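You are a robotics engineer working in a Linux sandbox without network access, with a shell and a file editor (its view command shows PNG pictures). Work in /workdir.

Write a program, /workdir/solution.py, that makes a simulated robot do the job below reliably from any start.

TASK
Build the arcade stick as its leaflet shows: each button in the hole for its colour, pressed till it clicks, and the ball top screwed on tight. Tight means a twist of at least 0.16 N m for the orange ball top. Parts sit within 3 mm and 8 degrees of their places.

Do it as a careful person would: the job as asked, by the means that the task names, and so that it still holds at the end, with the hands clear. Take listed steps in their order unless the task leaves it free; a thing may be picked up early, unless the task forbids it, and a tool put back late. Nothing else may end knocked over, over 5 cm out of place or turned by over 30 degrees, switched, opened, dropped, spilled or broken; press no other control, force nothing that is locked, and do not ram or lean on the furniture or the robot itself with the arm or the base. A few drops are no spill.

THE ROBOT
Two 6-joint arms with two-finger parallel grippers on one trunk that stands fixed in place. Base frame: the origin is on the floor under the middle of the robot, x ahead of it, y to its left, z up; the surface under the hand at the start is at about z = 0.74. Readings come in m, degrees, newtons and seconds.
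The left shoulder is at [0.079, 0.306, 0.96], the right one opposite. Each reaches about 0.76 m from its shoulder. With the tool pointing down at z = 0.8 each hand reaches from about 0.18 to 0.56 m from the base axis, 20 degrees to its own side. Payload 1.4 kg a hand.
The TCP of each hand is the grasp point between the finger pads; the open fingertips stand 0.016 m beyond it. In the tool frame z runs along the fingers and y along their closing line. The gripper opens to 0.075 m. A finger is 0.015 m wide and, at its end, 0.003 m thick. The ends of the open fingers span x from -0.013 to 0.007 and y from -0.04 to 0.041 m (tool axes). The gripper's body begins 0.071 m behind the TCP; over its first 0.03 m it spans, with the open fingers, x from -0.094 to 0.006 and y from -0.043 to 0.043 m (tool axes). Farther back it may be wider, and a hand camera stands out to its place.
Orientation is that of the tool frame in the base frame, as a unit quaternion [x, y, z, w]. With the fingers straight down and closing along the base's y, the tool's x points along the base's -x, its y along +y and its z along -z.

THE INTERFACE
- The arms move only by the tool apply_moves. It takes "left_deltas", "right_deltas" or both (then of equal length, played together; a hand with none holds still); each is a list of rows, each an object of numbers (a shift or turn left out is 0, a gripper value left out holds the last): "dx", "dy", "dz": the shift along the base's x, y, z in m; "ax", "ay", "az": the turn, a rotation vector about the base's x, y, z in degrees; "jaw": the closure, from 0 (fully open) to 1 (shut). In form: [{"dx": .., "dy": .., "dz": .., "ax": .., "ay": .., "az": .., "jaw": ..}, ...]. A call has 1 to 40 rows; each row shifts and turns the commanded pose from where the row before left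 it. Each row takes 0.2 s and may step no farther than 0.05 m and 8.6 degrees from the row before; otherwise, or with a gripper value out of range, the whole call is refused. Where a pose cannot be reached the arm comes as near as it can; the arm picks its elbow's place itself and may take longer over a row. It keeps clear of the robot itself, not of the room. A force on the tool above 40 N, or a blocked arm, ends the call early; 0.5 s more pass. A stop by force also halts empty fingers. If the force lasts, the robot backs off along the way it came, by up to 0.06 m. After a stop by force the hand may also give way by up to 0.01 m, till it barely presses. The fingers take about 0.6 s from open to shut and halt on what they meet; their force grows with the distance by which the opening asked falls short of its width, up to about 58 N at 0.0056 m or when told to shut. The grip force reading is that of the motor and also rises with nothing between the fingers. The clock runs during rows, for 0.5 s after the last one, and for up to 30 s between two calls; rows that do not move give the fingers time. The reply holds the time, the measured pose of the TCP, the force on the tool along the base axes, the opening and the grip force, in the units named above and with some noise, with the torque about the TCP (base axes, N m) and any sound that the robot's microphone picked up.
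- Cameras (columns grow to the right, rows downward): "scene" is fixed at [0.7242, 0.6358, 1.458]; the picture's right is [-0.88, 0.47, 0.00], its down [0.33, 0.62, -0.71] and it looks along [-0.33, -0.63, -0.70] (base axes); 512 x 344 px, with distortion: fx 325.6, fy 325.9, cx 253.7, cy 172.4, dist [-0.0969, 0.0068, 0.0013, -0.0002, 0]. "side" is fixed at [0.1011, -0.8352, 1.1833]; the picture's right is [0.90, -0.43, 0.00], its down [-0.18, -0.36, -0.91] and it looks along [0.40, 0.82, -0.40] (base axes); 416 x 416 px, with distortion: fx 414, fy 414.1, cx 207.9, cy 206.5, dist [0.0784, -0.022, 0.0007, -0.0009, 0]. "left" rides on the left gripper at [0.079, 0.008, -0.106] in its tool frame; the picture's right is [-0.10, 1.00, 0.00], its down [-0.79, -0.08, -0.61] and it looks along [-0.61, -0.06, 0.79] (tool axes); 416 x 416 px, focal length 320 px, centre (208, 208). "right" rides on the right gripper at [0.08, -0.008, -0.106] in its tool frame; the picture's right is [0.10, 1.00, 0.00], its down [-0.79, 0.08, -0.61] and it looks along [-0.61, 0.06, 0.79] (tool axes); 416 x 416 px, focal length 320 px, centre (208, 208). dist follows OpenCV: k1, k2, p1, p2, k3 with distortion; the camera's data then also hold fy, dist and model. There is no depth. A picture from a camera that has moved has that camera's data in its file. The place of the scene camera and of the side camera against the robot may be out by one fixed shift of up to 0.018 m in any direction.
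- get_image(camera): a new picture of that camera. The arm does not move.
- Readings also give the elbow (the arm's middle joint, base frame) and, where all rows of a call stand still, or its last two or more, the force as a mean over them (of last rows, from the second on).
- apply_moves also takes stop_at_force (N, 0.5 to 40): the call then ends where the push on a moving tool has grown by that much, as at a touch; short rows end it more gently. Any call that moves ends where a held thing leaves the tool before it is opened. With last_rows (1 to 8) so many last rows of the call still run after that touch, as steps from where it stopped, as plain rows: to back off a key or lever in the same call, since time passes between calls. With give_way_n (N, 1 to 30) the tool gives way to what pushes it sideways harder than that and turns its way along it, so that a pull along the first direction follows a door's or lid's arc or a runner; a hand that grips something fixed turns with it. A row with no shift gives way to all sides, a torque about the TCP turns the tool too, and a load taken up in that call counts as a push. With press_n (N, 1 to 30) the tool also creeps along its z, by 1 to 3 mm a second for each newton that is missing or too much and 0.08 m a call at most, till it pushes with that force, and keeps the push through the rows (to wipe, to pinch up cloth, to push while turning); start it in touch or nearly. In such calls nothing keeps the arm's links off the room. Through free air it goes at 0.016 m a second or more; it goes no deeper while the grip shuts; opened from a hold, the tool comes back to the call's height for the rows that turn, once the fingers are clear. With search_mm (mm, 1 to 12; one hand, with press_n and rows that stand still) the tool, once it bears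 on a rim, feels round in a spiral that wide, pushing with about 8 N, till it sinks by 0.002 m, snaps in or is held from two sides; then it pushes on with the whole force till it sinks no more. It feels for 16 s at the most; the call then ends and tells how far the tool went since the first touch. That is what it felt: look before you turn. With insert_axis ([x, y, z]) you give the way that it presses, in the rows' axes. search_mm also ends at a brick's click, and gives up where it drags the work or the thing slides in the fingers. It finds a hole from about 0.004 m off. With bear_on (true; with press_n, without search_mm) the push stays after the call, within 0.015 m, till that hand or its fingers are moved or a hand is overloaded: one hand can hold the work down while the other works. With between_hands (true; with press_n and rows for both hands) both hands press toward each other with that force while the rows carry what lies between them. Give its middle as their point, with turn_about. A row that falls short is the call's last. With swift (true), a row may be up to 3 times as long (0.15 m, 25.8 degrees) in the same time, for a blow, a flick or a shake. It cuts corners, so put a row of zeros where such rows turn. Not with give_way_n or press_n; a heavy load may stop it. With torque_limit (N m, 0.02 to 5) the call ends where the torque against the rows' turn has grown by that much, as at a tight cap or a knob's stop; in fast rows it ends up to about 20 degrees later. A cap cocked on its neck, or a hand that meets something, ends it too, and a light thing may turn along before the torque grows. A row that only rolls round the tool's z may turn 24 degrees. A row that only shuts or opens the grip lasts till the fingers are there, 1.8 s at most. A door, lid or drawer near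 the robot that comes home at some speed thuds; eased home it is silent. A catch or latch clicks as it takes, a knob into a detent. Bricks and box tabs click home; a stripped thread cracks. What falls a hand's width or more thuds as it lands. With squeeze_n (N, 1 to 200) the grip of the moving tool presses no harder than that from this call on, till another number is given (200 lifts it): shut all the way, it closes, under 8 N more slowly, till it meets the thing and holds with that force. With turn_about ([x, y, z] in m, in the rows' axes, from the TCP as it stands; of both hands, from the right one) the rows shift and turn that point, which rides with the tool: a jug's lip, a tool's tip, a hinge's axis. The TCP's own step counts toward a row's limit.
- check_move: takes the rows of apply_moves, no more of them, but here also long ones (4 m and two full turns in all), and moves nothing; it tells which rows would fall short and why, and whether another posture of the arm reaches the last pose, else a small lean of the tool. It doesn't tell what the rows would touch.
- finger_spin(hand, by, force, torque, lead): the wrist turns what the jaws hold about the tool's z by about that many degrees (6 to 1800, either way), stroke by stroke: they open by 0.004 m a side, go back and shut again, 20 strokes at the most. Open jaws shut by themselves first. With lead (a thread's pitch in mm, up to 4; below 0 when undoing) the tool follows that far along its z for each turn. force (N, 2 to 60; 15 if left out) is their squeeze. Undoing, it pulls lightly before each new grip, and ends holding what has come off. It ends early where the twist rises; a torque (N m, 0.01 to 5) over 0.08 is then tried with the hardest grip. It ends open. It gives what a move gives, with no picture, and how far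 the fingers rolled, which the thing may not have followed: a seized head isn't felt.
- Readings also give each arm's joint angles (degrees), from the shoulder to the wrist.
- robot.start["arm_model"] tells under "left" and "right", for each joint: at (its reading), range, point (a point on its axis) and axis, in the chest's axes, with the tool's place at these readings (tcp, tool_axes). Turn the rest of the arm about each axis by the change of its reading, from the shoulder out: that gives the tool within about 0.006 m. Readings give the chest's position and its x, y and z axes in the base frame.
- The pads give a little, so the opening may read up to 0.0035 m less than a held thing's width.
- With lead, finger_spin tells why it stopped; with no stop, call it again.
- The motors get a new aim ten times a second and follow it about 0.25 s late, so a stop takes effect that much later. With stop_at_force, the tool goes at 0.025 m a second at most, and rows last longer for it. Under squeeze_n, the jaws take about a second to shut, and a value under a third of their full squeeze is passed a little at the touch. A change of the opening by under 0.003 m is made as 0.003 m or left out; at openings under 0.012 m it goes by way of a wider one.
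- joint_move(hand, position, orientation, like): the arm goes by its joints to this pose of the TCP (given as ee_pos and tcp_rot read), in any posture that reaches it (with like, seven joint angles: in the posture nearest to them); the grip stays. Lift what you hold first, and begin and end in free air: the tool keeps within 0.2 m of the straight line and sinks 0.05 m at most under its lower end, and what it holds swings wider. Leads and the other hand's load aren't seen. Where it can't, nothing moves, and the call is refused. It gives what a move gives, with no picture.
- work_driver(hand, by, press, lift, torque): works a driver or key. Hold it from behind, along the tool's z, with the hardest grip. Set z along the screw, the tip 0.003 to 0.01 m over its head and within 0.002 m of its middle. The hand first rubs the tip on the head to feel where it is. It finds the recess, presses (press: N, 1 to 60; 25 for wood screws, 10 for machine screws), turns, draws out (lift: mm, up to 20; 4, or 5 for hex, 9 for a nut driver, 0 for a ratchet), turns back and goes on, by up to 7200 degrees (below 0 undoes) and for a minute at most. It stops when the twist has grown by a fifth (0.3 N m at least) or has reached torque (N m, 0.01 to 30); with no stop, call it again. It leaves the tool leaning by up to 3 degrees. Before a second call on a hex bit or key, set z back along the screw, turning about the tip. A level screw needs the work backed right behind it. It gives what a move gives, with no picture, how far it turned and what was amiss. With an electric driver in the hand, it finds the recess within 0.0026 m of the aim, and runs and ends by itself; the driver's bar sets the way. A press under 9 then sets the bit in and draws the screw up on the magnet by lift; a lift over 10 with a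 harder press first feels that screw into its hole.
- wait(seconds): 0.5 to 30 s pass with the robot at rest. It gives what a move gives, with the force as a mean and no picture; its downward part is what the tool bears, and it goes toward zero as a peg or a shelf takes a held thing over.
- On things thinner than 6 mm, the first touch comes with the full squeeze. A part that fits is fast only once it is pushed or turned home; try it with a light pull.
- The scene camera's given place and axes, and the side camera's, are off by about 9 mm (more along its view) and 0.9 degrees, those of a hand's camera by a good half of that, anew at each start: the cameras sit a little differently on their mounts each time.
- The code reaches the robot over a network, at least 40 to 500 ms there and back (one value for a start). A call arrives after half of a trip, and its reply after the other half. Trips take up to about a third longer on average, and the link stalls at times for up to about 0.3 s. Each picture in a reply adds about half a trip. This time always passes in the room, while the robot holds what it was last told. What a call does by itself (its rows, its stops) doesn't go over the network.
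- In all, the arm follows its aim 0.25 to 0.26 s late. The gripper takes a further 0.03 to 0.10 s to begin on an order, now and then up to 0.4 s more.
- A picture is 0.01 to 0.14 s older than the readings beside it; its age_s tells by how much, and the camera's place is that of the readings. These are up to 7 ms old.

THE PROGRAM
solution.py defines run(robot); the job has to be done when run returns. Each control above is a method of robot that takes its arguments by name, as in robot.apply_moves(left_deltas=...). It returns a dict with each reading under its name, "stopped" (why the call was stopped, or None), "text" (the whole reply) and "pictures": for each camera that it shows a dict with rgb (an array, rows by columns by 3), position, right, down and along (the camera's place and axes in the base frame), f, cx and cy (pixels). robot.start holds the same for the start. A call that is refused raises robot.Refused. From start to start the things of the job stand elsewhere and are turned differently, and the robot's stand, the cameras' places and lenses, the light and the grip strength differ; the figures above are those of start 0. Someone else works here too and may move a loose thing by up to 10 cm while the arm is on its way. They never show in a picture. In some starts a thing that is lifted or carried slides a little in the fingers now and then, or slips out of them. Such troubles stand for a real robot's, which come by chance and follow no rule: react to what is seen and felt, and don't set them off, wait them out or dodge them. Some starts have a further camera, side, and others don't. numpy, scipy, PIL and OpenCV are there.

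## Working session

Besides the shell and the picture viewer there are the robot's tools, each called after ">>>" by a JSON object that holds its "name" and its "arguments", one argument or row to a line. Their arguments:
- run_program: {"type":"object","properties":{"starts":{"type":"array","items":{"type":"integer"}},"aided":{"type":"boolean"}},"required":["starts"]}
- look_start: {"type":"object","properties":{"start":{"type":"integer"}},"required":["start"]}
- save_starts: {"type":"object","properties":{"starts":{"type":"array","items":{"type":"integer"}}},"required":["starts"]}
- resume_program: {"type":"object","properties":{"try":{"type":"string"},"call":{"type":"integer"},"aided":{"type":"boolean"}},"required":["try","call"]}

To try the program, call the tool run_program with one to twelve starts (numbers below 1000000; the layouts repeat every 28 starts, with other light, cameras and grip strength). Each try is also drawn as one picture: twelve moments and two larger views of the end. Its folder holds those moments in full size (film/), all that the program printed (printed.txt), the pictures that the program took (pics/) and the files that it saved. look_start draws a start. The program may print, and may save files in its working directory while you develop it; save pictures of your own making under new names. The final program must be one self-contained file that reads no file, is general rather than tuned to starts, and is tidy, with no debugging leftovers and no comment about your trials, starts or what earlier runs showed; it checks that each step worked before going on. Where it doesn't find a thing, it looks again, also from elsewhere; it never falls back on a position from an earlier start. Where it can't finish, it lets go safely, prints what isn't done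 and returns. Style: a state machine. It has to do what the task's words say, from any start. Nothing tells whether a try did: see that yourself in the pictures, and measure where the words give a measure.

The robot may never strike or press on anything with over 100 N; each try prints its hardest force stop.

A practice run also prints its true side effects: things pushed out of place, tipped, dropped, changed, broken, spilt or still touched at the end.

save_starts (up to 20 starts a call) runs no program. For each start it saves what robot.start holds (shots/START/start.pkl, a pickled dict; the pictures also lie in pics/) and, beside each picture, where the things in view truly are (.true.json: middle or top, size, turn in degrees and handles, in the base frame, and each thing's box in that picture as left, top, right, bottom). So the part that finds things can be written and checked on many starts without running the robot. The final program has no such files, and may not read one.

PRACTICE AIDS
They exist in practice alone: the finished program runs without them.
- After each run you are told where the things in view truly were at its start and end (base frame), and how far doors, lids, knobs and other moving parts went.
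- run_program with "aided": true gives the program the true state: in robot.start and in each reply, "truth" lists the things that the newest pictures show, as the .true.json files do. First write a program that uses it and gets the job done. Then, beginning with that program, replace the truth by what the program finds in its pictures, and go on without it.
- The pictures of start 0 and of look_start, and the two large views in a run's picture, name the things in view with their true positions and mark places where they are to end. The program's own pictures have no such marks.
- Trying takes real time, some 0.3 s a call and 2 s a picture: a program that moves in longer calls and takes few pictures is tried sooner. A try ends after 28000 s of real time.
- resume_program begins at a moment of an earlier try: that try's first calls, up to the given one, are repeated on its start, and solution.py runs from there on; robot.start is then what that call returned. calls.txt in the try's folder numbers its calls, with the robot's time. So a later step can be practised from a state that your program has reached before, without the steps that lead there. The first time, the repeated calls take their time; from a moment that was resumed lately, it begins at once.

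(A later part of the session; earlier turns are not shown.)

```bash
cd /workdir && cat src/m5_hand.py
```

```text
# ---------------------------------------------------------------------------------------------
# What a hand can do

class Setback(Exception):
    """Something did not go as planned."""


HARDEST = 200              # N; asks for the gripper's full force
HELD_UP = 8                # N; an upward force that tells of something under the hand
STILL = np.zeros(6)
PROBE = 10 * MM            # how far a part is sent past a rim, to tell whether it follows
FEELING = 0.5              # N; the push with which a part feels its way in, for each mm of rubbing
TWIST = 0.8 * DEG          # of the palm rest as it feels for its pegs, for each mm of rubbing
FINGERTIP = 16 * MM        # beyond the TCP
BALL_OPENING = BALL.width + 20 * MM
BALL_TORQUE = 0.3          # N m; well above the 0.16 that make the ball tight
MOST_BALL_TURNS = 7
SHAFT_OPENING = 32 * MM
DRAG_GIVE = 7 * MM         # by which the hand falls behind its readings as it slides the case

# By how much a part may have slid and turned in the fingers, how many poses are tried for that,
# and the edge score that it takes to believe it.
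SLIPS = (0, 0, 30, 0), (3 * MM, 2.5 * DEG, 45, 0.1), (3 * MM, 10 * DEG, 90, 0.22)


class Hand:
    """An arm at work on the bench. The part that it holds has its guess in the tool's frame."""

    def __init__(self, arm, bench):
        self.arm, self.bench = arm, bench
        self.part, self.parked, self.tours = None, False, 0
        self.target = None         # the tool's pose at the work that it last set out for

    # -- getting about

    def look(self):
        reply = self.arm.link.call('get_image', camera=self.arm.side)
        return View(reply['pictures'][self.arm.side], self.arm)

    def balls(self, opening=None):
        balls = hand_balls(self.arm, max(self.arm.opening, opening or 0))
        if self.part:
            points = carry(self.part.guess.pose, self.part.shape.hull())
            balls = np.vstack([balls, np.c_[points, np.zeros(len(points))]])
        return balls

    def expect(self, stopped):
        if stopped:
            raise Setback(f'the {self.arm.side} arm {stopped}')

    def travel(self, pose, opening=None):
        arm, self.parked = self.arm, False
        arm.get_in_step()
        for margin in (18 * MM, 8 * MM):
            path = find_path(arm, arm.q, arm.joints_for(pose), self.balls(opening),
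                             self.bench.solids(), margin)
            if path is not None:
                break
        else:
            raise Setback(f'the {arm.side} arm finds no free way')
        self.expect(arm.follow(path, opening=opening))
        if not is_near(arm.command, arm.reading, 25 * MM, 6 * DEG):
            arm.in_step = False
            raise Setback(f'the {arm.side} arm falls short')

    def come_above(self, tool, opening=None, height=HOVER):
        self.target = tool
        self.travel(shift(*way_up(tool) * height) @ tool, opening)

    def rise(self, height=HOVER):
        """Lifts the tool, as far as the arm reaches."""
        arm = self.arm
        lifts = np.linspace(0, height, 6)[:, None] * way_up(arm.pose)
        q = arm.joints_for(rigid(np.eye(3), lifts) @ arm.pose)
        self.expect(arm.follow(q[:max(np.cumprod(arm.slack(q) > 0).sum(), 2)]))

    def station(self, heading, reach, height, pitch):
        """A pose of the tool round the arm's base; the heading counts toward the arm's own side."""
        heading *= np.sign(self.arm.chain.base[1]) * DEG
        place = self.arm.chain.base + [reach * np.cos(heading), reach * np.sin(heading), height]
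        return tool_pose(place, heading, pitch * DEG)

    def park(self):
        if not self.parked:
            self.travel(self.station(60, 0.24, 1.0, 0))
            self.parked = True

    def views_from(self, poses):
        """Looks from those of the poses that the hand can get to."""
        for pose in poses:
            try:
                self.travel(pose, None if self.part else FULL_OPENING)
            except Setback:
                continue
            yield self.look()

    def views_of(self, target, nearest, count):
        self.tours += 1
        return self.views_from(vantages(self.arm, self.balls(FULL_OPENING), self.bench.solids(),
                                        target, nearest, count, self.tours))

    def survey(self, swing):
        """Looks all round from high up; swing (degrees) turns the whole tour."""
        rounds = (0.25, 0.95, -17), (0.24, 1.03, 6), (0.41, 0.97, 12)
        return self.views_from(self.station(heading + swing, *pose)
                               for k, pose in enumerate(rounds)
                               for heading in range(100 - 12 * k, -55, -35)[::(-1) ** k])

    def get_clear(self):
        """Lifts the hand off what it may touch, with its part if it still holds that freely."""
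        if self.part and (self.has_lost() or self.part.shape is BALL and self.is_caught()):
            self.part = None
        if not self.part:
            self.arm.grip(self.arm.opening + FINGER_ROOM * (self.arm.read('grip_force') > 2))
        self.rise(np.clip(TABLE + 0.16 - self.arm.pose[2, 3], 0, 0.08))

    # -- taking and leaving parts

    def watch(self, part, drift):
        """Measures a loose part anew; the camera may have drifted by these steps (columns)."""
        points = carry(part.guess.pose, part.shape.hull())
        view = unobstructed(self.look(), self.bench, points, part)
        drift = transfer(view.eye, part.guess.pose[:3, 3]) @ drift
        part.guess = part.guess.widened(drift * np.repeat([[1], [0]], 3, 0))
        if part.shape is not REST and view.shows(view.project(points), 2, BY_THING).mean() < 0.6:
            return
        fit = fit_part(view, part.shape, part.guess)
        outline = carry(fit.seen, part.shape.hull())
        coloured = has_colour(view, outline, LOOKS[part.name][0], 'wood')
        if fit.merit < (0.38 if part.shape is REST else 0.15 if coloured else 0.27):
            self.bench.loose.remove(part)
            raise Setback(f'the {part.name} is not where it was seen')
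        part.guess = fit

    def take(self, part, tool):
        arm, shape = self.arm, part.shape
        grasp, up = invert(part.guess.pose) @ tool, way_up(tool)
        self.come_above(tool, shape.width + FINGER_ROOM)
        self.watch(part, np.c_[arm.doubt(arm.q), columns(3 * MM, 3 * MM, 0, 0, 0, 0)])
        for height in (18 * MM, 0, 0, 0, 0):
            target = shift(*up * height) @ part.guess.pose @ grasp
            if length(target[:3, 3] - arm.pose[:3, 3]) > 2 * MM:
                self.expect(arm.descend(target, up if height else UP))
                self.watch(part, arm.play(arm.q))
            if arm.read('wrist_force')[2] > HELD_UP:
                break
        if length((part.guess.pose @ grasp - arm.pose)[:3, 3]) > 7 * MM:
            raise Setback(f'the hand does not get at the {part.name}')
        self.bench.loose.remove(part)
        self.expect(arm.grip(0, squeeze_n=HARDEST))
        if not shape.width / 2 < arm.opening < shape.width + 2 * MM:
            raise Setback(f'the fingers have missed the {part.name}')
        inside = squared(shape, part.guess.carried(invert(arm.pose)))
        self.part = Part(part.name, shape, loosened(shape, inside, 0.6 * MM, DEG))
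        self.rise()

    def has_lost(self):
        return self.arm.opening < self.part.shape.width / 2

    def held_in(self, view, blind=False):
        """The held part as the view shows it; failing that and if blind, as it is thought to be."""
        part, shape = self.part, self.part.shape
        if self.has_lost():
            raise Setback(f'the {part.name} has slipped out')
        fits, merits = [], []
        for slide, tilt, draws, handicap in SLIPS:
            guess = loosened(shape, part.guess, slide, tilt).carried(view.tool)
            fits.append(fit_part(view, shape, guess, draws))
            merits.append(fits[-1].merit - handicap)
        best = np.argmax(merits)
        if fits[best].score < 0.2:
            if blind:
                return part.guess.carried(view.tool)
            raise Setback(f'the {part.name} cannot be made out in the fingers')
        if best:
            part.guess = loosened(shape, fits[best].carried(invert(view.tool)), 0.6 * MM, DEG)
        return fits[best]

    def try_other_foot(self):
        """Takes another side of the held ball for the one with the hole, which may lie hidden."""
        guess = self.part.guess
        pitch = 45 * DEG * (tilt_of(guess.pose) > np.pi - 22 * DEG)
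        turned = invert(tool_pose(np.zeros(3), 0, pitch))
        guess.pose = shift(*self.part.place) @ turned @ shift(*-BALL.middle)

    def let_go(self):
        part, self.part = self.part, None
        self.expect(self.arm.grip(part.shape.width + FINGER_ROOM))
        self.rise()

    def lay_down(self):
        """Lowers the part on to whatever is under it, and lets go."""
        self.arm.descend(shift(z=TABLE - self.arm.pose[2, 3]) @ self.arm.pose, stop_at_force=5)
        self.let_go()

    def set_down(self, tool):
        """Sets the part on the table, where it would be with the tool at this pose."""
        arm, part = self.arm, self.part
        spot = tool @ part.guess.pose
        self.come_above(tool)
        view = self.look()
        inside = invert(view.tool) @ self.held_in(view, blind=True).pose
        self.expect(arm.descend(shift(z=-3 * MM) @ spot @ invert(inside)))
        left = displaced(spot, step_between(spot, arm.pose @ inside) * [1, 1, 0, 0, 0, 1])
        guess = Guess(left, columns(MM, MM, 0.5 * MM, 0, 0, 2 * DEG * (part.shape is REST)))
        steady = part.shape is REST or part.shape is not BALL and tilt_of(left) < DEG
        self.bench.loose.append(Part(part.name, part.shape, guess, studied=steady))
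        self.let_go()

    # -- fitting parts

    def aim(self, step):
        """Looks at the held part and the case. Returns the tool's pose, as a function of the
        part's height, that has the part above its seat."""
        view = self.look()
        held = self.held_in(view)
        case = case_in(view.without([carry(held.seen, step.shape.hull())]), self.bench)
        if case is None or case.sought > 30 and case.share < 0.5:
            raise Setback('the case is not where it was seen')
        likes = step.seat(case.pose, 0) @ step.shape.likes
        seat = likes[(likes[:, :3, :3] * held.pose[:3, :3]).sum((1, 2)).argmax()]
        if step.shape is not REST:
            seat = seat @ turn('z', bearing((invert(seat) @ held.pose)[:3, 0]))
        tool = seat @ invert(held.pose) @ view.tool
        q = self.arm.joints_for(shift(z=step.release) @ tool)[None]
        if self.arm.slack(q) < 0 or clearance(self.arm, q, hand_balls(self.arm, self.arm.opening),
                                              self.bench.solids()) < -3 * MM:
            raise Setback(f'the {step.name} has shifted too far in the fingers')
        return lambda height: shift(z=height) @ tool

    def feel_in(self, tool_at, rim, widths):
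        """Lowers the part on to a rim and, if need be, rubs it about there. True once past it."""
        arm, rows, inside = self.arm, np.arange(1, 41), self.part.guess.pose
        for width in widths:
            if width:
                swell = width * np.sin(rows * np.pi / 40)
                spiral = swell * MM * np.exp(2j * np.pi * rows / 7 + 1j * width)
                twists = swell * TWIST * (self.part.shape is REST) * np.sin(2 * np.pi * rows / 11)
                poses = tool_at(rim) @ inside @ turn('z', twists) @ invert(inside)
                poses = shift(spiral.real, spiral.imag) @ poses
                self.expect(arm.bear(poses, -FEELING * width * UP))
            self.expect(arm.descend(tool_at(rim - PROBE)))
            if arm.pose[2, 3] < tool_at(rim - PROBE / 3)[2, 3]:
                return True
        return False

    def is_caught(self):
        """Whether the held part stays where it is under a light pull."""
        before = self.arm.pose
        self.expect(self.arm.go(shift(z=12 * MM) @ before, stride=3 * MM))
        return self.arm.pose[2, 3] - before[2, 3] < 4 * MM

    def insert(self, step, tool):
        """Puts the part into its seat, where it would be let go with the tool at this pose."""
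        arm, top = self.arm, step.rims[0]
        above = shift(z=top - step.release) @ tool
        self.come_above(tool, height=top - step.release + 25 * MM)
        for widths in ((0, 3, 4.5), (0, 4, 6), (0, 5, 7)):
            self.expect(arm.descend(shift(z=12 * MM) @ above))
            tool_at = self.aim(step)
            past = all(self.feel_in(tool_at, rim, widths[step.shape is REST:]) for rim in step.rims)
            if past or step.shape is BALL and self.is_caught():
                self.expect(arm.descend(tool_at(step.release)))
                return self.let_go()
            above = tool_at(top)
            self.expect(arm.go(shift(z=22 * MM) @ above, stride=5 * MM))
        raise Setback(f'the {step.name} does not go in')

    def press(self, tool):
        """Presses with the shut fingers, harder and harder. True once something has clicked."""
        arm = self.arm
        lowest_edge = np.clip(35 * MM * tool[2, 0], -6 * MM, 6 * MM)
        tool = tool @ shift(x=lowest_edge)
        self.come_above(tool, 0, 20 * MM)
        self.expect(arm.descend(tool))
        arm.link.sounds.clear()
        for force in (15, 21, 28):
            ramp = force * np.r_[np.linspace(0, 1, 8), 1, 1, 0.6, 0.3, 0]
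            self.expect(arm.bear(np.tile(tool, (len(ramp), 1, 1)), -ramp[:, None] * UP))
            if clicked := any('snap' in sound or 'click' in sound for sound in arm.link.sounds):
                break
        self.rise(35 * MM)
        return clicked

    def come_to(self, tool, opening):
        """Goes down to a pose that is meant against the case; returns the correction needed."""
        self.come_above(tool, opening)
        case = case_in(self.look(), self.bench)
        if case is None or case.sought > 30 and case.share < 0.5:
            raise Setback('the case is not where it was seen')
        correction = case.pose @ invert(self.bench.case)
        self.expect(self.arm.descend(correction @ tool))
        return correction

    def screw(self, stroke):
        """Turns the ball, stroke by stroke, till its twist stops two strokes in a row early on."""
        arm, reached, turned, stops = self.arm, len(stroke) // 2, 0, 0
        stroke = arm.joints_for(self.come_to(stroke[reached], BALL_OPENING) @ stroke)
        while stops < 2:
            if turned > MOST_BALL_TURNS * 360 * DEG:
                raise Setback('the ball top does not get tight')
            arm.get_in_step()
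            self.expect(arm.follow(stroke[:reached + 1:2][::-1], swing=8.3 * DEG))
            self.expect(arm.rows([STILL], opening=0, squeeze_n=HARDEST))
            if abs(arm.opening - BALL.width) > 6 * MM:
                raise Setback('the fingers have missed the ball top')
            stopped = arm.follow(stroke, torque_limit=BALL_TORQUE) or ''
            reached = length(stroke - arm.q).argmin()
            arm.grip(BALL_OPENING)
            if 'torque' not in stopped and 'left the tool' not in stopped:
                self.expect(stopped)
            stops = stops + 1 if 'torque' in stopped and reached * HEADING_STEP < 40 * DEG else 0
            turned += max(reached * HEADING_STEP, 40 * DEG)
        self.rise()

    def drag(self, tool, way):
        """Slides the case over the table by its shaft, pulling harder till it has come along."""
        arm = self.arm
        self.come_to(tool, SHAFT_OPENING)
        self.expect(arm.grip(0, squeeze_n=HARDEST))
        if not 3 * MM < arm.opening < 17 * MM:
            raise Setback('the fingers have missed the shaft')
        start, way = arm.pose, way + DRAG_GIVE * unit(way)
        for force in np.arange(0, 20, 1.5):
            self.expect(arm.bear((shift(*way) @ start)[None], force * unit(way), stride=3 * MM))
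            if (arm.pose - start)[:3, 3] @ unit(way) > length(way) - 2 * MM:
                break
        self.expect(arm.grip(SHAFT_OPENING))
        self.rise()


def squared(shape, inside):
    """The guess at a part in the tool's frame, once the pads have centred and squared it."""
    middle, rotation = carry(inside.pose, shape.middle[None])[0], inside.pose[:3, :3]
    across = rotation @ unit(rotation[1] * shape.faces)
    swing = np.r_[0, -middle[1], 0, np.cross(across, [0, 1, 0])]
    swing = transfer(middle, inside.pose[:3, 3]) @ swing
    return Guess(displaced(inside.pose, swing), inside.doubt * np.c_[[1, 0, 1, 1, 1, 1]])


def loosened(shape, inside, slide, tilt):
    """The guess at a held part that may have slid between the pads and turned about their line."""
    pivot = transfer(carry(inside.pose, shape.middle[None])[0], inside.pose[:3, 3])
    return inside.widened(columns(slide, min(slide, 0.3 * MM), slide, 0, 0, 0),
                          pivot @ columns(0, 0, 0, min(tilt, DEG / 2), tilt, min(tilt, DEG / 2)))
```

```bash
cd /workdir && cat src/m6_builder.py
```

```text
# ---------------------------------------------------------------------------------------------
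# The state machine

ROUGH_SPREAD = np.array([20 * MM, 20 * MM, 0, 0, 0, 4 * DEG])    # of a first guess at the case
ROUGH_DOUBT = columns(*ROUGH_SPREAD)
MOST_SETBACKS = 9          # in one step
AWKWARD = 11               # the cost of a hold from which on it pays to slide the case
MOST_SLIDES = 3            # in one step
MOST_SHIFT, MOST_SWING = 41 * MM, 18 * DEG      # of the case, from where it stood


def levelled(case):
    return shift(*case[:2, 3], TABLE + CASE_HEIGHT) @ turn('z', bearing(case[:3, 0]))


def most_typical(fits):
    """Of several fits to one part, the one that the others bear out best."""
    axes = np.array([carry(fit.pose, np.outer([0, 30 * MM], UP)).ravel() for fit in fits])
    return fits[(length(axes[:, None] - axes) @ [fit.score ** 2 for fit in fits]).argmin()]


class Builder:
    """Each state is a method that returns the next state."""

    def __init__(self, robot):
        self.link, self.bench = Link(robot), Bench()
        self.hands = [Hand(Arm(self.link, side), self.bench) for side in SIDES]
        self.hand = self.hands[0]          # the one at work
        self.views, self.surveys = [], 0
        self.home = None                   # where the case stood before it was slid
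        self.part = self.transfer = self.focus = None
        self.touched = False               # whether the step's part has been brought to its seat
        self.setbacks, self.insertions, self.slides = Counter(), Counter(), Counter()

    def run(self):
        state = self.look_around
        while state:
            state = self.attempt(state)

    def attempt(self, state):
        try:
            return state()
        except (Setback, self.link.robot.Refused, ValueError, cv2.error) as setback:
            print(f'Setback: {setback}.')
            self.setbacks[self.progress] += 1
            return self.recover if self.setbacks[self.progress] <= MOST_SETBACKS else self.finish

    @property
    def progress(self):
        return len(self.bench.fitted)

    @property
    def step(self):
        return self.bench.steps[0]

    @property
    def arms(self):
        """The arms, the one at work first."""
        return [hand.arm for hand in sorted(self.hands, key=lambda hand: hand is not self.hand)]

    def use(self, arm):
        """Puts an arm to work, with the other out of its way."""
        for hand in self.hands:
            if hand.arm is not arm:
                hand.park()
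        self.hand = next(hand for hand in self.hands if hand.arm is arm)
        return self.hand

    def hand_for(self, place):
        """The hand that is to look at a place."""
        return self.use(min(self.arms, key=lambda arm: length((place - arm.chain.base)[:2])
                            + 0.06 * (arm is not self.hand.arm)))

    # -- getting to know the scene

    def look_around(self):
        swing = (0, 12, -10)[self.surveys % 3]
        self.views = [view for arm in self.arms for view in self.use(arm).survey(swing)]
        self.surveys += 1
        return self.find_case

    def sees_case(self, pose):
        """Looks closely for the case near a pose, and notes it if the printed rings bear it out."""
        self.bench.case, steps = pose, []
        least_matched, least_share = 180 - 4 * self.progress, 0.7 - 0.012 * self.progress
        for view in self.hand_for(pose[:3, 3]).views_of(pose[:3, 3], 0.27, 4):
            fit = fit_case(view, Guess(pose, ROUGH_DOUBT))
            if fit and fit.matched > least_matched and fit.share > least_share:
                moved = length(carry(fit.pose, RING_MIDDLES) - carry(pose, RING_MIDDLES)).max()
                if self.bench.terrain and moved < 2 * MM:
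                    return True
                steps.append(step_between(pose, levelled(fit.pose)))
                self.views.append(view)
                if not view.arm.calibrated:
                    break
        if steps:
            self.bench.case = levelled(displaced(pose, np.median(steps, 0)))
        return bool(steps)

    def find_case(self):
        self.hand.park()
        fixed = [View(self.link.call('get_image', camera=name)['pictures'][name])
                 for name in ('scene', 'side') if name in self.link.robot.start['pictures']]
        if self.bench.case is not None and self.sees_case(self.bench.case):
            return self.calibrate
        if any(map(self.sees_case, case_candidates(fixed + self.views)[:5])):
            return self.calibrate
        self.bench.case = None
        raise Setback('the case is not to be seen')

    def calibrate(self):
        """Has each arm look at the case from many postures, and fits its errors to what it sees."""
        for arm in self.arms:
            rough, earlier = self.bench.case, [view for view in self.views if view.arm is arm]
            close = list(self.use(arm).views_of(rough[:3, 3], 0.2, 3 if arm.calibrated else 7))
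            self.views += close
            if arm.calibrated:
                continue
            spread = ROUGH_SPREAD * (1e-3 if any(other.calibrated for other in self.arms) else 1)
            arm.sightings, arm.finger_fit = [], fit_fingers(arm, close + earlier[::4])
            for view in close + earlier:
                view.relocate()
                doubt = ROUGH_DOUBT / (1 + len(arm.sightings)) ** 2
                sighting = sight_case(view, Guess(self.bench.case, doubt))
                if sighting:
                    arm.sightings.append(sighting)
                    self.bench.case = arm.calibrate(rough, spread)
            if not arm.calibrated:
                raise Setback(f'the {arm.side} arm cannot be calibrated')
        for view in self.views:
            view.relocate()
        return self.take_stock

    def take_stock(self):
        bench = self.bench
        bench.loose, bench.terrain = [], None
        find_parts(self.views, bench, bench.missing(), habit=0.1)
        bench.terrain = Terrain(self.views, bench)
        if bench.rack is None:
            washers = (part.guess.pose for part in bench.loose if part.shape is WASHER)
            bench.rack = next(washers, None)
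        return self.choose

    # -- fetching a part

    def choose(self):
        if not self.bench.steps:
            return self.finish
        seat = self.step.seat(self.bench.case)[:3, 3]
        parts = [part for part in self.bench.loose if part.name == self.step.name]
        if not parts:
            self.focus = seat
            raise Setback(f'the {self.step.name} is not to be seen')
        self.part = min(parts, key=lambda part: length(part.place - seat))
        self.focus = self.part.place
        return self.plan if self.part.studied else self.study

    def study(self):
        """Looks at the part from several sides, to see just how it lies."""
        part, shape = self.part, self.part.shape
        nearest, yaw = 0.14 + shape.hull()[:, 0].max(), bearing(part.guess.pose[:3, 0])
        count = 4 if shape is BALL else 2
        views = list(self.hand_for(part.place).views_of(part.place, nearest, count))
        fit = examine(views, self.bench, shape, part.place[:2], yaw, 0.04, part)
        if fit is None or fit.score < 0.35:
            self.bench.loose.remove(part)
            raise Setback(f'the {part.name} is not where it was seen')
        foot = -part.guess.pose[:3, 2]
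        part.guess, part.studied = fit, True
        if shape is WASHER and on_rails(fit.pose):
            self.bench.rack = fit.pose = along_rails(views, fit.pose)
        if shape is REST and shows_underside(views, fit.pose):
            fit.pose = fit.pose @ shift(z=shape.height) @ turn('x', np.pi)
        if shape is BALL:
            axis = -find_hole(views, self.bench, part.place, foot)
            turned = turn('z', bearing(axis)) @ turn('y', np.arctan2(length(axis[:2]), axis[2]))
            fit.pose = shape.resting(shift(*part.place) @ turned @ shift(*-shape.middle),
                                     ground(self.bench, part.place[:2]))
        return self.plan

    def plan(self):
        bench, step, part = self.bench, self.step, self.part
        if self.slides[self.progress] < MOST_SLIDES and self.awkward_steps():
            self.slides[self.progress] += 1
            return self.make_room
        tilt = tilt_of(part.guess.pose)
        self.transfer = plan_transfer(
            self.arms, step, part.guess.pose, step.seat(bench.case, step.release),
            lambda: spots_for(bench, part, lying=tilt > 45 * DEG), bench.solids(part),
            direct=part.shape is not BALL or tilt < DEG)
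        if self.transfer.cost == np.inf:
            bench.loose.remove(part)
            raise Setback(f'the {part.name} is out of reach')
        return self.pick

    def awkwardness(self, step, bench):
        """The cost of the harder end of a step: taking its part, or holding it at its seat."""
        part = self.part if step is self.step else next(
            (part for part in bench.loose if part.name == step.name), None)
        poses = [step.seat(bench.case, step.release)] + ([part.guess.pose] if part else [])
        return max(min(holding_costs(arm, step.shape, pose, bench.solids(part))[0].min()
                       for arm in self.arms) for pose in poses)

    def awkward_steps(self):
        """The steps for which the case had better stand elsewhere. It is best slid by its bare
        shaft, and never by the ball, so the steps after the cover are thought of in time."""
        steps = {COVER: self.bench.steps, REST: []}.get(self.step.shape, [self.step])
        return [step for step in steps if self.awkwardness(step, self.bench) > AWKWARD]

    def make_room(self):
        """Slides the case a little, if that brings a part or its seat within reach."""
        bench, steps = self.bench, self.awkward_steps()
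        self.home = bench.case if self.home is None else self.home

        def cost(way):
            moved = bench.with_case(dragged(bench.case, way))
            step = step_between(self.home, moved.case)
            gap = min(moved.case_solid().distance(carry(part.guess.pose, part.shape.hull())).min()
                      for part in bench.loose)
            too_far = length(step[:3]) > MOST_SHIFT or length(step[3:]) > MOST_SWING
            if way.any() and (too_far or gap < 6 * MM):
                return np.inf
            return (sum(min(self.awkwardness(step, moved), 30) for step in steps)
                    + length(way) / (20 * MM) + 6 * max(1 - gap / (20 * MM), 0) * way.any())

        ways = np.vstack([np.zeros(3)] + [circle(far * MM, 0, 18) for far in (8, 18, 28, 38)])
        way = min(ways, key=cost)
        covered = self.step.shape in (WASHER, BALL)
        height, beyond = (38 * MM, 12 * MM) if covered else (24 * MM, 6 * MM)
        handle = carry(bench.case, np.r_[STICK, height][None])[0]
        touch = plan_touch(self.arms, handle, beyond, SHAFT_OPENING, bench.solids())
        if not way.any() or touch is None:
            self.slides[self.progress] = MOST_SLIDES
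            return self.plan
        self.use(touch[0]).drag(touch[1], way)
        bench.case = dragged(bench.case, way)
        return self.plan if self.sees_case(bench.case) else self.look_around

    def pick(self):
        self.use(self.transfer.arm).take(self.part, self.transfer.take)
        return self.bring if self.transfer.spot is None else self.hand_over

    def hand_over(self):
        """Sets the part down where it can be taken in a better way."""
        tool = plan_delivery(self.hand.arm, self.hand.part, self.transfer.spot, self.bench.solids())
        if tool is None:
            return self.put_aside
        self.hand.set_down(tool)
        return self.choose

    def put_aside(self):
        hand, bench = self.hand, self.bench
        for lying in (False, True):
            spots = spots_for(bench, hand.part, lying)
            tool = plan_delivery(hand.arm, hand.part, spots, bench.solids())
            if tool is not None:
                hand.set_down(tool)
                return self.reassess
        raise Setback(f'there is no place for the {hand.part.name}')

    # -- fitting it

    def bring(self):
        hand, step = self.hand, self.step
        seat = step.seat(self.bench.case, step.release)
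        tool = plan_delivery(hand.arm, hand.part, seat, self.bench.solids(), step.care)
        if self.insertions[hand.part] >= 2 and step.shape is BALL:
            hand.try_other_foot()
        if tool is None or self.insertions[hand.part] >= 2:
            return self.put_aside
        self.insertions[hand.part] += 1
        self.focus, self.touched = seat[:3, 3], True
        hand.insert(step, tool)
        return self.inspect

    def seated(self, leeway, evidence=0.0):
        """Whether the views, on top of the evidence given, speak for the part being in its seat.
        If it is seen askew there, it is noted as loose."""
        step, fits = self.step, []
        for view in itertools.chain([self.hand.look()], self.views_of_seat()):
            lead, askew = fit_at_seat(view, self.bench, step, leeway)
            evidence += lead
            if evidence > 0.08:
                break
            fits += filter(None, [askew])
        if evidence <= 0 and len(fits) > 1 and step.shape is not BALL:
            self.bench.loose.append(Part(step.name, step.shape, most_typical(fits), studied=True))
        return evidence > 0

    def views_of_seat(self):
        place = self.step.seat(self.bench.case)[:3, 3]
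        yield from self.hand_for(place).views_of(place, 0.17, 3)

    def inspect(self):
        if not self.seated(self.step.leeway):
            raise Setback(f'the {self.step.name} is not in its seat')
        return self.secure

    def secure(self):
        ways = {BIG_BUTTON: self.press, SMALL_BUTTON: self.press, BALL: self.screw}
        return ways.get(self.step.shape, self.tick_off)

    def press(self):
        step = self.step
        cap = step.seat(self.bench.case)[:3, 3] + (step.shape.height + MM) * UP
        touch = plan_touch(self.arms, cap, FINGERTIP, 0, self.bench.solids())
        if touch is None or not self.use(touch[0]).press(touch[1]):
            raise Setback(f'the {step.name} has not clicked')
        return self.tick_off

    def screw(self):
        step = self.step
        centre = step.seat(self.bench.case, (step.home + step.release) / 2)[:3, 3] + BALL.middle
        plan = plan_stroke(self.arms, centre, BALL_OPENING, self.bench.solids())
        if plan is None:
            raise Setback('no arm can turn the ball top')
        self.use(plan[0]).screw(plan[1])
        if not self.seated(0):
            raise Setback('the ball top is not down on the shaft')
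        return self.tick_off

    def tick_off(self):
        print(f'Fitted: {self.step.name}.')
        self.bench.fitted.append(self.step)
        self.touched = False
        for hand in self.hands:
            hand.target, hand.arm.shunned = None, []
        return self.choose

    # -- when something has gone wrong

    def recover(self):
        """Gets the hand clear, and sees to it that the next try is made in another posture."""
        hand = self.hand
        if hand.part and hand.has_lost():
            self.focus = hand.arm.pose[:3, 3]
        elif hand.target is not None:
            hand.arm.shunned.append(hand.target)
        hand.target = None
        hand.get_clear()
        return self.bring if hand.part else self.reassess

    def reassess(self):
        bench = self.bench
        if bench.terrain is None or bench.case is None or not self.sees_case(bench.case):
            return self.look_around
        return self.search

    def search(self):
        """Looks for a missing part: in its seat, round the place of the trouble, all over."""
        bench, step = self.bench, self.step
        if self.touched and step.name in bench.missing() and self.seated(step.leeway, -0.1):
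            return self.secure
        if step.name in bench.missing():
            focus = np.r_[self.focus[:2], ground(bench, self.focus[:2])]
            views = list(self.hand_for(focus).views_of(focus, 0.28, 4))
            find_parts(views, bench, bench.missing(), habit=0.04)
        return self.look_around if step.name in bench.missing() else self.choose

    def finish(self):
        """Sets down what is held, gets the hands out of the way and tells what is not done."""
        for action in (self.put_aside, self.put_aside, self.hand.lay_down):
            self.attempt(self.hand.get_clear)
            if self.hand.part is None:
                break
            self.attempt(action)
        for hand in self.hands:
            self.attempt(hand.park)
        left = ', '.join(step.name for step in self.bench.steps)
        print(f'Not done: {left}.' if left else 'The arcade stick is built.')


def run(robot):
    Builder(robot).run()
```

```bash
cd /workdir && cat src/m4b_find.py
```

```text
# ---------------------------------------------------------------------------------------------
# Finding the loose parts, and what else is on the table

# Colours, as log(red / green) and log(blue / green), with their spreads.
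TINTS = {'red': (1.25, -0.4, 0.4, 0.4), 'yellow': (0.23, -1.7, 0.2, 0.65),
         'green': (-0.7, -0.8, 0.4, 0.4), 'blue': (-0.35, 0.55, 0.35, 0.35),
         'purple': (0.6, 0.7, 0.3, 0.4), 'orange': (0.75, -1.5, 0.2, 0.6),
         'white': (0.04, -0.1, 0.13, 0.22), 'black': (0.18, -0.28, 0.35, 0.5),
         'wood': (0.23, -0.42, 0.13, 0.22), 'brown': (0.3, -0.22, 0.2, 0.25)}
LIT_WOOD = np.array([4.94, 4.7, 4.33])      # the table with its sheen, as logarithms of its colours

# For each kind of part: its colour, the height at which to look for it, the radius of a spot
# that it fills, and a radius beyond it (mm).
LOOKS = {**{f'{colour} button': (colour, 20, 11, 28)
            for colour in ('red', 'yellow', 'green', 'blue', 'purple', 'white')},
         'ball top': ('orange', 20, 11, 28), 'dust washer': ('white', 11, 20, 32),
         'shaft cover': ('black', 11, 8, 24), 'palm rest': ('brown', 11, 0, 0)}

MAP_REACH = length(MAP_POINTS[..., None, :] - ARM_BASES).min(-1)      # from the nearer arm
PATCH = CELL * np.moveaxis(np.mgrid[-28:29, -28:29], 0, -1)


def averaged(image, region):
    """For each cell of a map, its mean over a region of the PATCH round that cell."""
    margin = min(np.argwhere(region).min(), len(region) - 1 - np.argwhere(region).max())
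    kernel = np.float32(region[margin:len(region) - margin, margin:len(region) - margin])
    return cv2.filter2D(np.float32(image), -1, kernel / kernel.sum(),
                        borderType=cv2.BORDER_CONSTANT)


def ring(inner, outer):
    return (length(PATCH) >= inner) & (length(PATCH) <= outer)


def likeness(logs, shown, colour):
    """How much (up to 1) a map, given by the logarithms of its colours, shows a colour."""
    if colour == 'brown':
        return np.clip(logs @ [5, -10, 5], -1, 0.5)
    red, blue, red_spread, blue_spread = TINTS[colour]
    like = np.exp(-((logs[..., 0] - logs[..., 1] - red) / red_spread) ** 2
                  - ((logs[..., 2] - logs[..., 1] - blue) / blue_spread) ** 2)
    if colour in ('white', 'black'):
        light, around = logs[..., 2] if colour == 'white' else logs.max(2), ring(25 * MM, 45 * MM)
        contrast = light - averaged(light * shown, around) / (averaged(shown, around) + 1e-4)
        like = like * np.clip(2 * contrast if colour == 'white' else -1.5 * contrast - 0.3, 0, 1)
    return like


def in_sight(view, points, bench):
    """Whether the view shows points, which the case or the robot's body may hide."""
    toward = unit(view.eye - points)
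    shown = view.shows(view.project(points), 3) & (toward[..., 2] > np.sin(17 * DEG))
    points, toward, clear = points[shown], toward[shown], True
    for solid in (bench.case_solid(), PLATFORM):
        for height in solid.pose[2, 3] + solid.half[2] * np.array([-0.7, 0.2, 0.95]):
            way = np.maximum(height - points[:, 2:], 0) / toward[:, 2:]
            clear = clear & (solid.distance(points + way * toward) > 0)
    shown[shown] = clear
    return shown


def beyond_case(bench, places):
    return (abs((places - bench.case[:2, 3]) @ bench.case[:2, :2]) - CASE_HALF).max(-1)


def ground(bench, places):
    """The level of the table, or of the case's top, at places."""
    return TABLE + CASE_HEIGHT * (beyond_case(bench, places) < 0)


def colour_maps(views, bench, height, colours):
    """Maps of colours, as the views show them at a height over the ground; and where they do."""
    points = map_at(ground(bench, MAP_POINTS) + height)
    sums, total = np.zeros((len(colours),) + points.shape[:2]), np.zeros(points.shape[:2])
    for view in views:
        shown = in_sight(view, points, bench)
        smooth = cv2.GaussianBlur(view.rgb, (0, 0), 1)
        image = sample(smooth, view.project(points), cv2.INTER_LINEAR)
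        weight = shown * (0.3 / length(points - view.eye)) ** 2
        sums += [weight * likeness(np.log(image + 8), shown, colour) for colour in colours]
        total += weight
    return dict(zip(colours, sums / (total + 0.1))), total > 0


def spot_votes(image, inner, outer):
    """How much a spot stands out against all sides."""
    sector = np.rint(bearing(PATCH) / (30 * DEG)) % 12
    sides = [averaged(image, ring(outer, outer + 14 * MM) & (sector == k)) for k in range(12)]
    return averaged(image, ring(0, inner)) - np.max(sides, 0)


def bar_votes(image, yaw):
    """How much a bar of the palm rest's size stands out against both sides."""
    local = PATCH @ turn('z', yaw)[:2, :2]
    beyond = (abs(local) - REST.half[:2]).max(-1)
    sides = [averaged(image, (beyond > 0) & (beyond < 25 * MM) & (sign * local[..., 1] > 0))
             for sign in (-1, 1)]
    return averaged(image, beyond < 0) - np.max(sides, 0)


def likely_places(views, bench, names):
    """For each kind of part, places and yaws at which the views seem to show it, the best first."""
    maps = {}
    for height in {LOOKS[name][1] for name in names}:
        colours = sorted({LOOKS[name][0] for name in names if LOOKS[name][1] == height})
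        maps[height], seen = colour_maps(views, bench, height * MM, colours + ['wood'])
    floor = (maps[height]['wood'] > 0.15) | ~seen | (beyond_case(bench, MAP_POINTS) < 0)
    free = (MAP_REACH < 0.77) & (abs(beyond_case(bench, MAP_POINTS)) > 6 * MM)
    for solid in bench.on_case():
        free &= solid.distance(map_at(solid.pose[2, 3])) > 4 * MM
    holes = carry(bench.case, RING_MIDDLES[:-1])[:, :2]
    places = {}
    for name in names:
        colour, height, inner, outer = LOOKS[name]
        if inner:
            votes = spot_votes(maps[height][colour], inner * MM, outer * MM)[None]
        else:
            votes = np.array([bar_votes(maps[height][colour], yaw)
                              for yaw in np.arange(0, 180, 5) * DEG])
        best = votes.max(0) * free * averaged(floor, ring(30 * MM, 60 * MM))
        if colour == 'black':
            best *= length(MAP_POINTS[..., None, :] - holes).min(-1) > 26 * MM
        cells = np.argwhere((best == cv2.dilate(best, np.ones((9, 9)))) & (best > 0.12))
        places[name] = [(MAP_POINTS[i, j], votes[:, i, j].argmax() * np.pi / len(votes))
                        for i, j in cells[np.argsort(-best[tuple(cells.T)])][:12]]
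    return places


def unobstructed(view, bench, points, part=None):
    """The view with those things masked that stand between it and the points of a part."""
    points = points[::len(points) // 24 + 1]
    way = points[:, None] + (view.eye - points)[:, None] * np.linspace(0.12, 1, 30)[:, None] ** 1.5
    return view.without(solid.corners() for solid in bench.things(part) + [PLATFORM]
                        if solid.distance(way).min() < 0 < solid.distance(points).mean())


def best_views(views, bench, points, count, part=None):
    """The views that show the points of a part best, taken from places apart from each other."""
    middle, chosen = points.mean(0), []
    merits = [in_sight(view, points, bench).mean() ** 2 / length(middle - view.eye)
              for view in views]
    for k in np.argsort(merits)[::-1]:
        if merits[k] > max(0.3 * max(merits), 0.5) and len(chosen) < count and all(
                length(views[k].eye - view.eye) > 30 * MM for view in chosen):
            view = unobstructed(views[k], bench, points, part)
            chosen += [view] * bool(view.shows(view.project(points), 2, BY_THING).mean() > 0.5)
    return chosen


def has_colour(view, points, colour, background):
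    """Whether the view shows the colour within the points, rather than that of the background."""
    inside = cv2.fillConvexPoly(0 * view.hidden, cv2.convexHull(np.int32(view.project(points))), 1)
    around = cv2.dilate(inside, np.ones((25, 25))) - inside
    inside, around = (view.rgb[mask > view.hidden] for mask in (inside, around))
    if not len(inside) or not len(around):
        return False
    logs = np.log(np.median(inside, 0) + 8)
    contrast = logs.mean() - np.log(np.percentile(around, 30) + 8)
    if colour in (background, 'black'):
        return contrast > 0 if colour == background else contrast < -0.15
    own, other = (length(logs[::2] - logs[1] - TINTS[name][:2]) for name in (colour, background))
    return own < 1.4 * other


def fit_in_views(views, shape, guess, draws):
    """Fits a part to one view after the other; its score is then the mean over the views."""
    scores = []
    for view in views:
        blur = transfer(view.eye, guess.pose[:3, 3]) @ view.arm.doubt(view.q)
        guess = fit_part(view, shape, guess, draws, blur)
        scores.append(guess.merit)
        if max(scores) < 0.2 * len(scores):
            break
    guess.score = sum(scores) / (len(views) + 0.3)
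    return guess


def resting_guesses(shape, place, yaw, level):
    """The ways in which a part may lie at a place, the usual one first."""
    levels = [level + RAILS_HEIGHT, level] if shape is WASHER and level == TABLE else [level]
    ways = [(yaw, tilt, level) for level in levels for tilt in shape.stands]
    ways += [(turned, tilt, level) for tilt in shape.lies
             for turned in np.arange(0, 180 if shape.reversible else 360, 30) * DEG]
    for turned, tilt, level in ways:
        pose = shape.lying(place, turned, tilt, level)
        swing = 10 * DEG if tilt in shape.lies else 3 * DEG * (shape is REST)
        pivot = transfer(np.r_[place, level], pose[:3, 3])
        yield Guess(pose, pivot @ columns(6 * MM, 6 * MM, 0.5 * MM, 0, 0, swing))


def leaning_guesses(bench, shape, place, yaw):
    """The ways in which a part that has fallen may lean on something at a place."""
    for turned, tilt in np.multiply(shape.leans, DEG):
        pose = shift(*place) @ turn('z', yaw + turned) @ turn('y', tilt) @ shift(*-shape.middle)
        pose = shape.resting(pose, ground(bench, carry(pose, shape.hull())[:, :2]))
        yield Guess(pose, columns(6 * MM, 6 * MM, 5 * MM, 4 * DEG, 4 * DEG, 3 * DEG))


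def examine(views, bench, shape, place, yaw, habit, part=None):
    """How the views show a part to lie at about a place; or None.

    habit is the edge score by which the usual way of lying is preferred to the others.
    """
    guesses = list(resting_guesses(shape, place, yaw, ground(bench, place)))
    views = best_views(views, bench, carry(guesses[0].pose, shape.hull()), 3, part)
    if not views:
        return None
    fits = [fit_in_views(views, shape, guess, 6) for guess in guesses]
    for fit in fits[1:]:
        fit.score -= habit
    best = max(fits, key=lambda fit: fit.score)
    if 0.15 < best.score < 0.55:
        for guess in leaning_guesses(bench, shape, best.pose[:2, 3], bearing(best.pose[:3, 0])):
            fits.append(fit_in_views(views, shape, guess, 20))
            fits[-1].score -= habit + 0.08
    return max(fits, key=lambda fit: fit.score)


def find_parts(views, bench, names, habit):
    """Looks for a loose part for each of the names, and notes on the bench those that it finds."""
    kinds = [name for name in LOOKS if name in names]
    for name, places in likely_places(views, bench, kinds).items():
        shape, count, fits = SHAPES[name], names.count(name), []
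        for place, yaw in places:
            taken = ([part.place for part in bench.loose]
                     + [fit.pose[:3, 3] for fit in fits if fit.score > 0.4])
            if sum(fit.score > 0.55 for fit in fits) < count and all(
                    length(place - other[:2]) > 22 * MM for other in taken):
                fits += filter(None, [examine(views, bench, shape, place, yaw, habit)])
        fits = sorted((fit for fit in fits if fit.score > 0.38), key=lambda fit: -fit.score)
        for fit in fits[:count]:
            plain = 'button' in name and fit.score > 0.5 and tilt_of(fit.pose) < DEG
            bench.loose.append(Part(name, shape, fit, studied=plain))


def find_hole(views, bench, centre, expected):
    """The direction of the hole of a ball: as the views show it, else as expected."""
    rng = np.random.default_rng(0)
    directions = unit(rng.normal(size=(6000, 3)))
    across = unit(np.cross(directions, rng.normal(size=(6000, 3))))
    rim = circle(1, 0, 8)[:, :2] @ np.stack([across, np.cross(directions, across)], 1)
    mouths = centre + BALL.middle[2] * directions
    guess = Guess(shift(*centre - BALL.middle), columns(MM, MM, MM, 0, 0, 0))
    sums, total = 0, 0.3
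    for view in views:
        fit = fit_in_views([view], BALL, guess, 1)
        places = mouths + fit.seen[:3, 3] + BALL.middle - centre
        red = np.log(cv2.GaussianBlur(view.rgb[..., 0], (0, 0), 0.8) + 8)
        inner, outer = (sample(red, view.project(places[:, None] + radius * rim), cv2.INTER_LINEAR)
                        for radius in (1.6 * MM, 5 * MM))
        facing = (unit(view.eye - places) * directions).sum(1)
        weight = np.clip(facing - 0.3, 0, 1) * in_sight(view, places, bench) * (fit.score > 0.25)
        sums, total = sums + weight * (outer.min(1) - inner.mean(1)), total + weight
    darkness = sums / total
    if np.max(darkness) < 0.12:
        return expected
    near = directions @ directions[darkness.argmax()] > np.cos(20 * DEG)
    return unit(np.maximum(darkness - darkness.max() / 2, 0) * near @ directions)


def shows_underside(views, rest):
    """Whether the views show the palm rest's grey underside where its wooden top should be."""
    top, shares = carry(rest, REST.hull() * [0.9, 0.5, 0] + REST.height * UP), []
    for view in views:
        warmth, pixels = np.log((view.rgb[..., 0] + 8) / (view.rgb[..., 2] + 8)), view.project(top)
        on_top = sample(warmth, pixels[None])[0][view.shows(pixels, 2)]
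        shares += list(on_top / np.percentile(warmth, 70))
    return np.median(shares or 1) < 0.3


def along_rails(views, washer):
    """The washer's pose, turned so that its x runs along the rails on which it lies."""
    foot = shift(*washer[:2, 3], TABLE)

    def merit(yaw):
        board = foot @ turn('z', yaw) @ shift(y=-RAILS_PLACE)
        doubt = transfer(foot[:3, 3], board[:3, 3]) @ columns(MM, MM, 0, 0, 0, 3 * DEG)
        fits = [fit_part(view, BOARD, Guess(board, doubt), draws=3) for view in views]
        return sum(fit.merit for fit in fits), np.mean([
            yaw + step_between(board, fit.pose)[5] for fit in fits])

    _, yaw = max(map(merit, np.arange(0, 360, 8) * DEG))
    return shift(*washer[:3, 3]) @ turn('z', yaw)


def case_in(view, bench):
    """The case as the view shows it between what stands on it, near where it is thought to be."""
    view = view.without(solid.corners() for solid in bench.on_case())
    return fit_case(view, Guess(bench.case, columns(MM, MM, 0, 0, 0, 0.3 * DEG)))


def hanging_guess(step, case):
    """The ways in which a part may have got stuck on the way to its seat."""
    if step.shape in (BIG_BUTTON, SMALL_BUTTON):       # cocked in the hole, it leans on the rim
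        pose, pivot = step.seat(case, -5 * MM), 9 * MM
        spreads = 1.5 * MM, 1.5 * MM, 4 * MM, 25 * DEG, 25 * DEG, 0
    else:
        way, tilt = step.rims[0] - step.home - step.leeway / 2, 5 * DEG * (step.shape is not BALL)
        pose, pivot = step.seat(case, step.rims[0] - way / 2), step.shape.middle[2]
        spreads = 0.8 * MM, 0.8 * MM, way / 3, tilt, tilt, DEG * (step.shape is REST)
    return Guess(pose, transfer(pivot * UP, np.zeros(3)) @ columns(*spreads))


def fit_at_seat(view, bench, step, leeway):
    """By what edge score the view speaks for a part being in its seat, at most leeway short of
    home; and if it rather shows the part hanging above that, how."""
    height, head = step.home + leeway / 2, step.shape.head
    points = carry(step.seat(bench.case, height), head.hull())
    case = case_in(view.without([points]), bench)
    if case is None or not view.shows(view.project(points), 2).mean() > 0.3:
        return 0, None
    view, slack = unobstructed(view, bench, points), 0.6 * MM if case.matched > 40 else 1.2 * MM
    play = columns(*leeway / 3 * UP + slack, 0, 0, DEG / 2 * (head is REST))
    home = fit_part(view, head, Guess(step.seat(case.pose, height), play), draws=4)
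    askew = fit_part(view, head, hanging_guess(step, case.pose), draws=150)
    for fit in (home, askew):
        fit.score *= has_colour(view, carry(fit.seen, head.hull()), LOOKS[step.name][0], 'white')
    plain = home.score > (0.5 if head is REST else 0.28) and home.surprise < 4
    lead = min(home.score - askew.merit + 0.1, 0.12 if plain else -0.05)
    askew.pose = bench.case @ invert(case.pose) @ askew.pose
    return lead, askew if lead < 0.05 and askew.score > 0.4 else None


def room_on_table(solids):
    """For each cell of the map, its distance from the solids just above the table."""
    points = map_at(TABLE + 10 * MM)
    return np.min([solid.distance(points) for solid in solids], 0)


def hull_of(cells):
    """The cells of the map within the convex hull of some."""
    hull = np.zeros(cells.shape, np.uint8)
    return cv2.fillConvexPoly(hull, cv2.convexHull(np.int32(np.argwhere(cells)[:, ::-1])), 1) > 0


def log_colours(view, points):
    return np.log(sample(view.rgb, view.project(points), cv2.INTER_LINEAR) + 8)


def colour_cast(views, bench, points):
    """By how much (as logarithms) a camera shows the wood at these points off its usual colour."""
    logs = np.vstack([log_colours(view, points[None])[0][in_sight(view, points, bench)]
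                      for view in views])
    return np.median(logs - logs[:, 1:2], 0) + np.median(logs[:, 1]) - LIT_WOOD


class Terrain:
    """Where the table is bare, and how high the things that are no part of the job may be."""

    def __init__(self, views, bench):
        room = room_on_table(bench.things())
        known, points = room < 18 * MM, map_at(TABLE)
        self.firm = hull_of(known)         # between things that stand on it, the table is there
        casts = {arm: colour_cast([view for view in views if view.arm is arm], bench,
                                  points[self.firm][::7]) for arm in {view.arm for view in views}}
        wood, seen = np.zeros(known.shape), np.zeros(known.shape, bool)
        for view in views:
            view = view.without(carry(part.guess.pose, part.shape.hull()) for part in bench.loose
                                if view.frames(view.project(part.place), -40))
            shown = in_sight(view, points, bench)
            logs = log_colours(view, points) - casts[view.arm]
            shown &= logs.mean(2) > LIT_WOOD.mean() - 0.7      # dark things take on the wood's tint
            wood = np.maximum(wood, shown * likeness(logs, shown, 'wood'))
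            seen |= shown
        wooden = ndimage.binary_opening(ndimage.median_filter(wood, 3) > 0.4)
        labels, _ = ndimage.label(wooden | known)
        self.bare = labels == np.bincount(labels[known]).argmax()
        taken = ndimage.binary_opening(seen & ~self.bare & hull_of(self.bare))
        taken = ndimage.binary_propagation(taken & (room > 60 * MM), mask=taken)      # no shadows
        taken = ndimage.binary_fill_holes(taken)
        heights = taken * (25 * MM + 2 * CELL * ndimage.distance_transform_edt(taken))
        levels = np.arange(27) * 2 * CELL
        self.field = 2 * CELL * ndimage.distance_transform_edt(
            ndimage.maximum_filter(heights, 2)[::2, ::2, None] <= levels)
        self.bounds = np.r_[MAP_CORNER, TABLE] + np.outer([0, 2 * CELL], self.field.shape)

    def distance(self, points):
        cells = np.moveaxis(points - self.bounds[0], -1, 0) / (2 * CELL)
        return ndimage.map_coordinates(self.field, cells, order=1, cval=1.0) - CELL

    def is_bare(self, points):
        return ndimage.map_coordinates(self.bare, ((points[:, :2] - MAP_CORNER) / CELL).T, order=0)


def free_places(bench, solids, needed):
    """Places spread over the bare table, near the case, with so much room round them."""
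    room = np.minimum(CELL * ndimage.distance_transform_edt(bench.terrain.bare),
                      room_on_table(solids))
    merit = (np.minimum(room, needed + 30 * MM) - 0.3 * abs(MAP_REACH - 0.38)
             - 0.1 * beyond_case(bench, MAP_POINTS))
    handy = (abs(MAP_REACH - 0.4) <= 0.2) & (MAP_POINTS[..., 0] >= 0.2)
    merit[(room < needed) | ~handy | ~bench.terrain.firm] = -np.inf
    places = []
    while len(places) < 12 and merit.max() > -np.inf:
        places.append(MAP_POINTS[np.unravel_index(merit.argmax(), merit.shape)])
        merit[length(MAP_POINTS - places[-1]) < 80 * MM] = -np.inf
    return places


def spots_for(bench, part, lying):
    """Poses in which a part can be set down: standing, and if need be on its side."""
    shape, solids = part.shape, bench.solids(part)
    if bench.rack is not None:
        if shape is WASHER and not lying:
            return [bench.rack]
        solids.append(drum(bench.rack, 90 * MM, -0.1, 0.1))
    places = free_places(bench, solids, min(length(shape.hull()[:, :2]).max(), 55 * MM) + 25 * MM)
    yaws = np.arange(0, 180, 20 if shape is REST else 180) * DEG
    ways = [(place, yaw, 0.0) for place in places for yaw in yaws]
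    if lying:
        ways += [(place, yaw * DEG, tilt) for place in places[:3] for yaw in range(0, 360, 45)
                 for tilt in ((np.pi / 2,) if shape in (BALL, REST) else shape.lies)]
    spots = [shape.lying(*way, TABLE) for way in ways]
    if shape is REST:
        line = np.linspace(-1, 1, 12)[:, None] * [REST.half[0], 0, 0] + REST.middle
        spots = [spot for spot in spots
                 if min(solid.distance(carry(spot, line)).min() for solid in solids) > 40 * MM
                 and bench.terrain.is_bare(carry(spot, line)).all()]
    return spots
```

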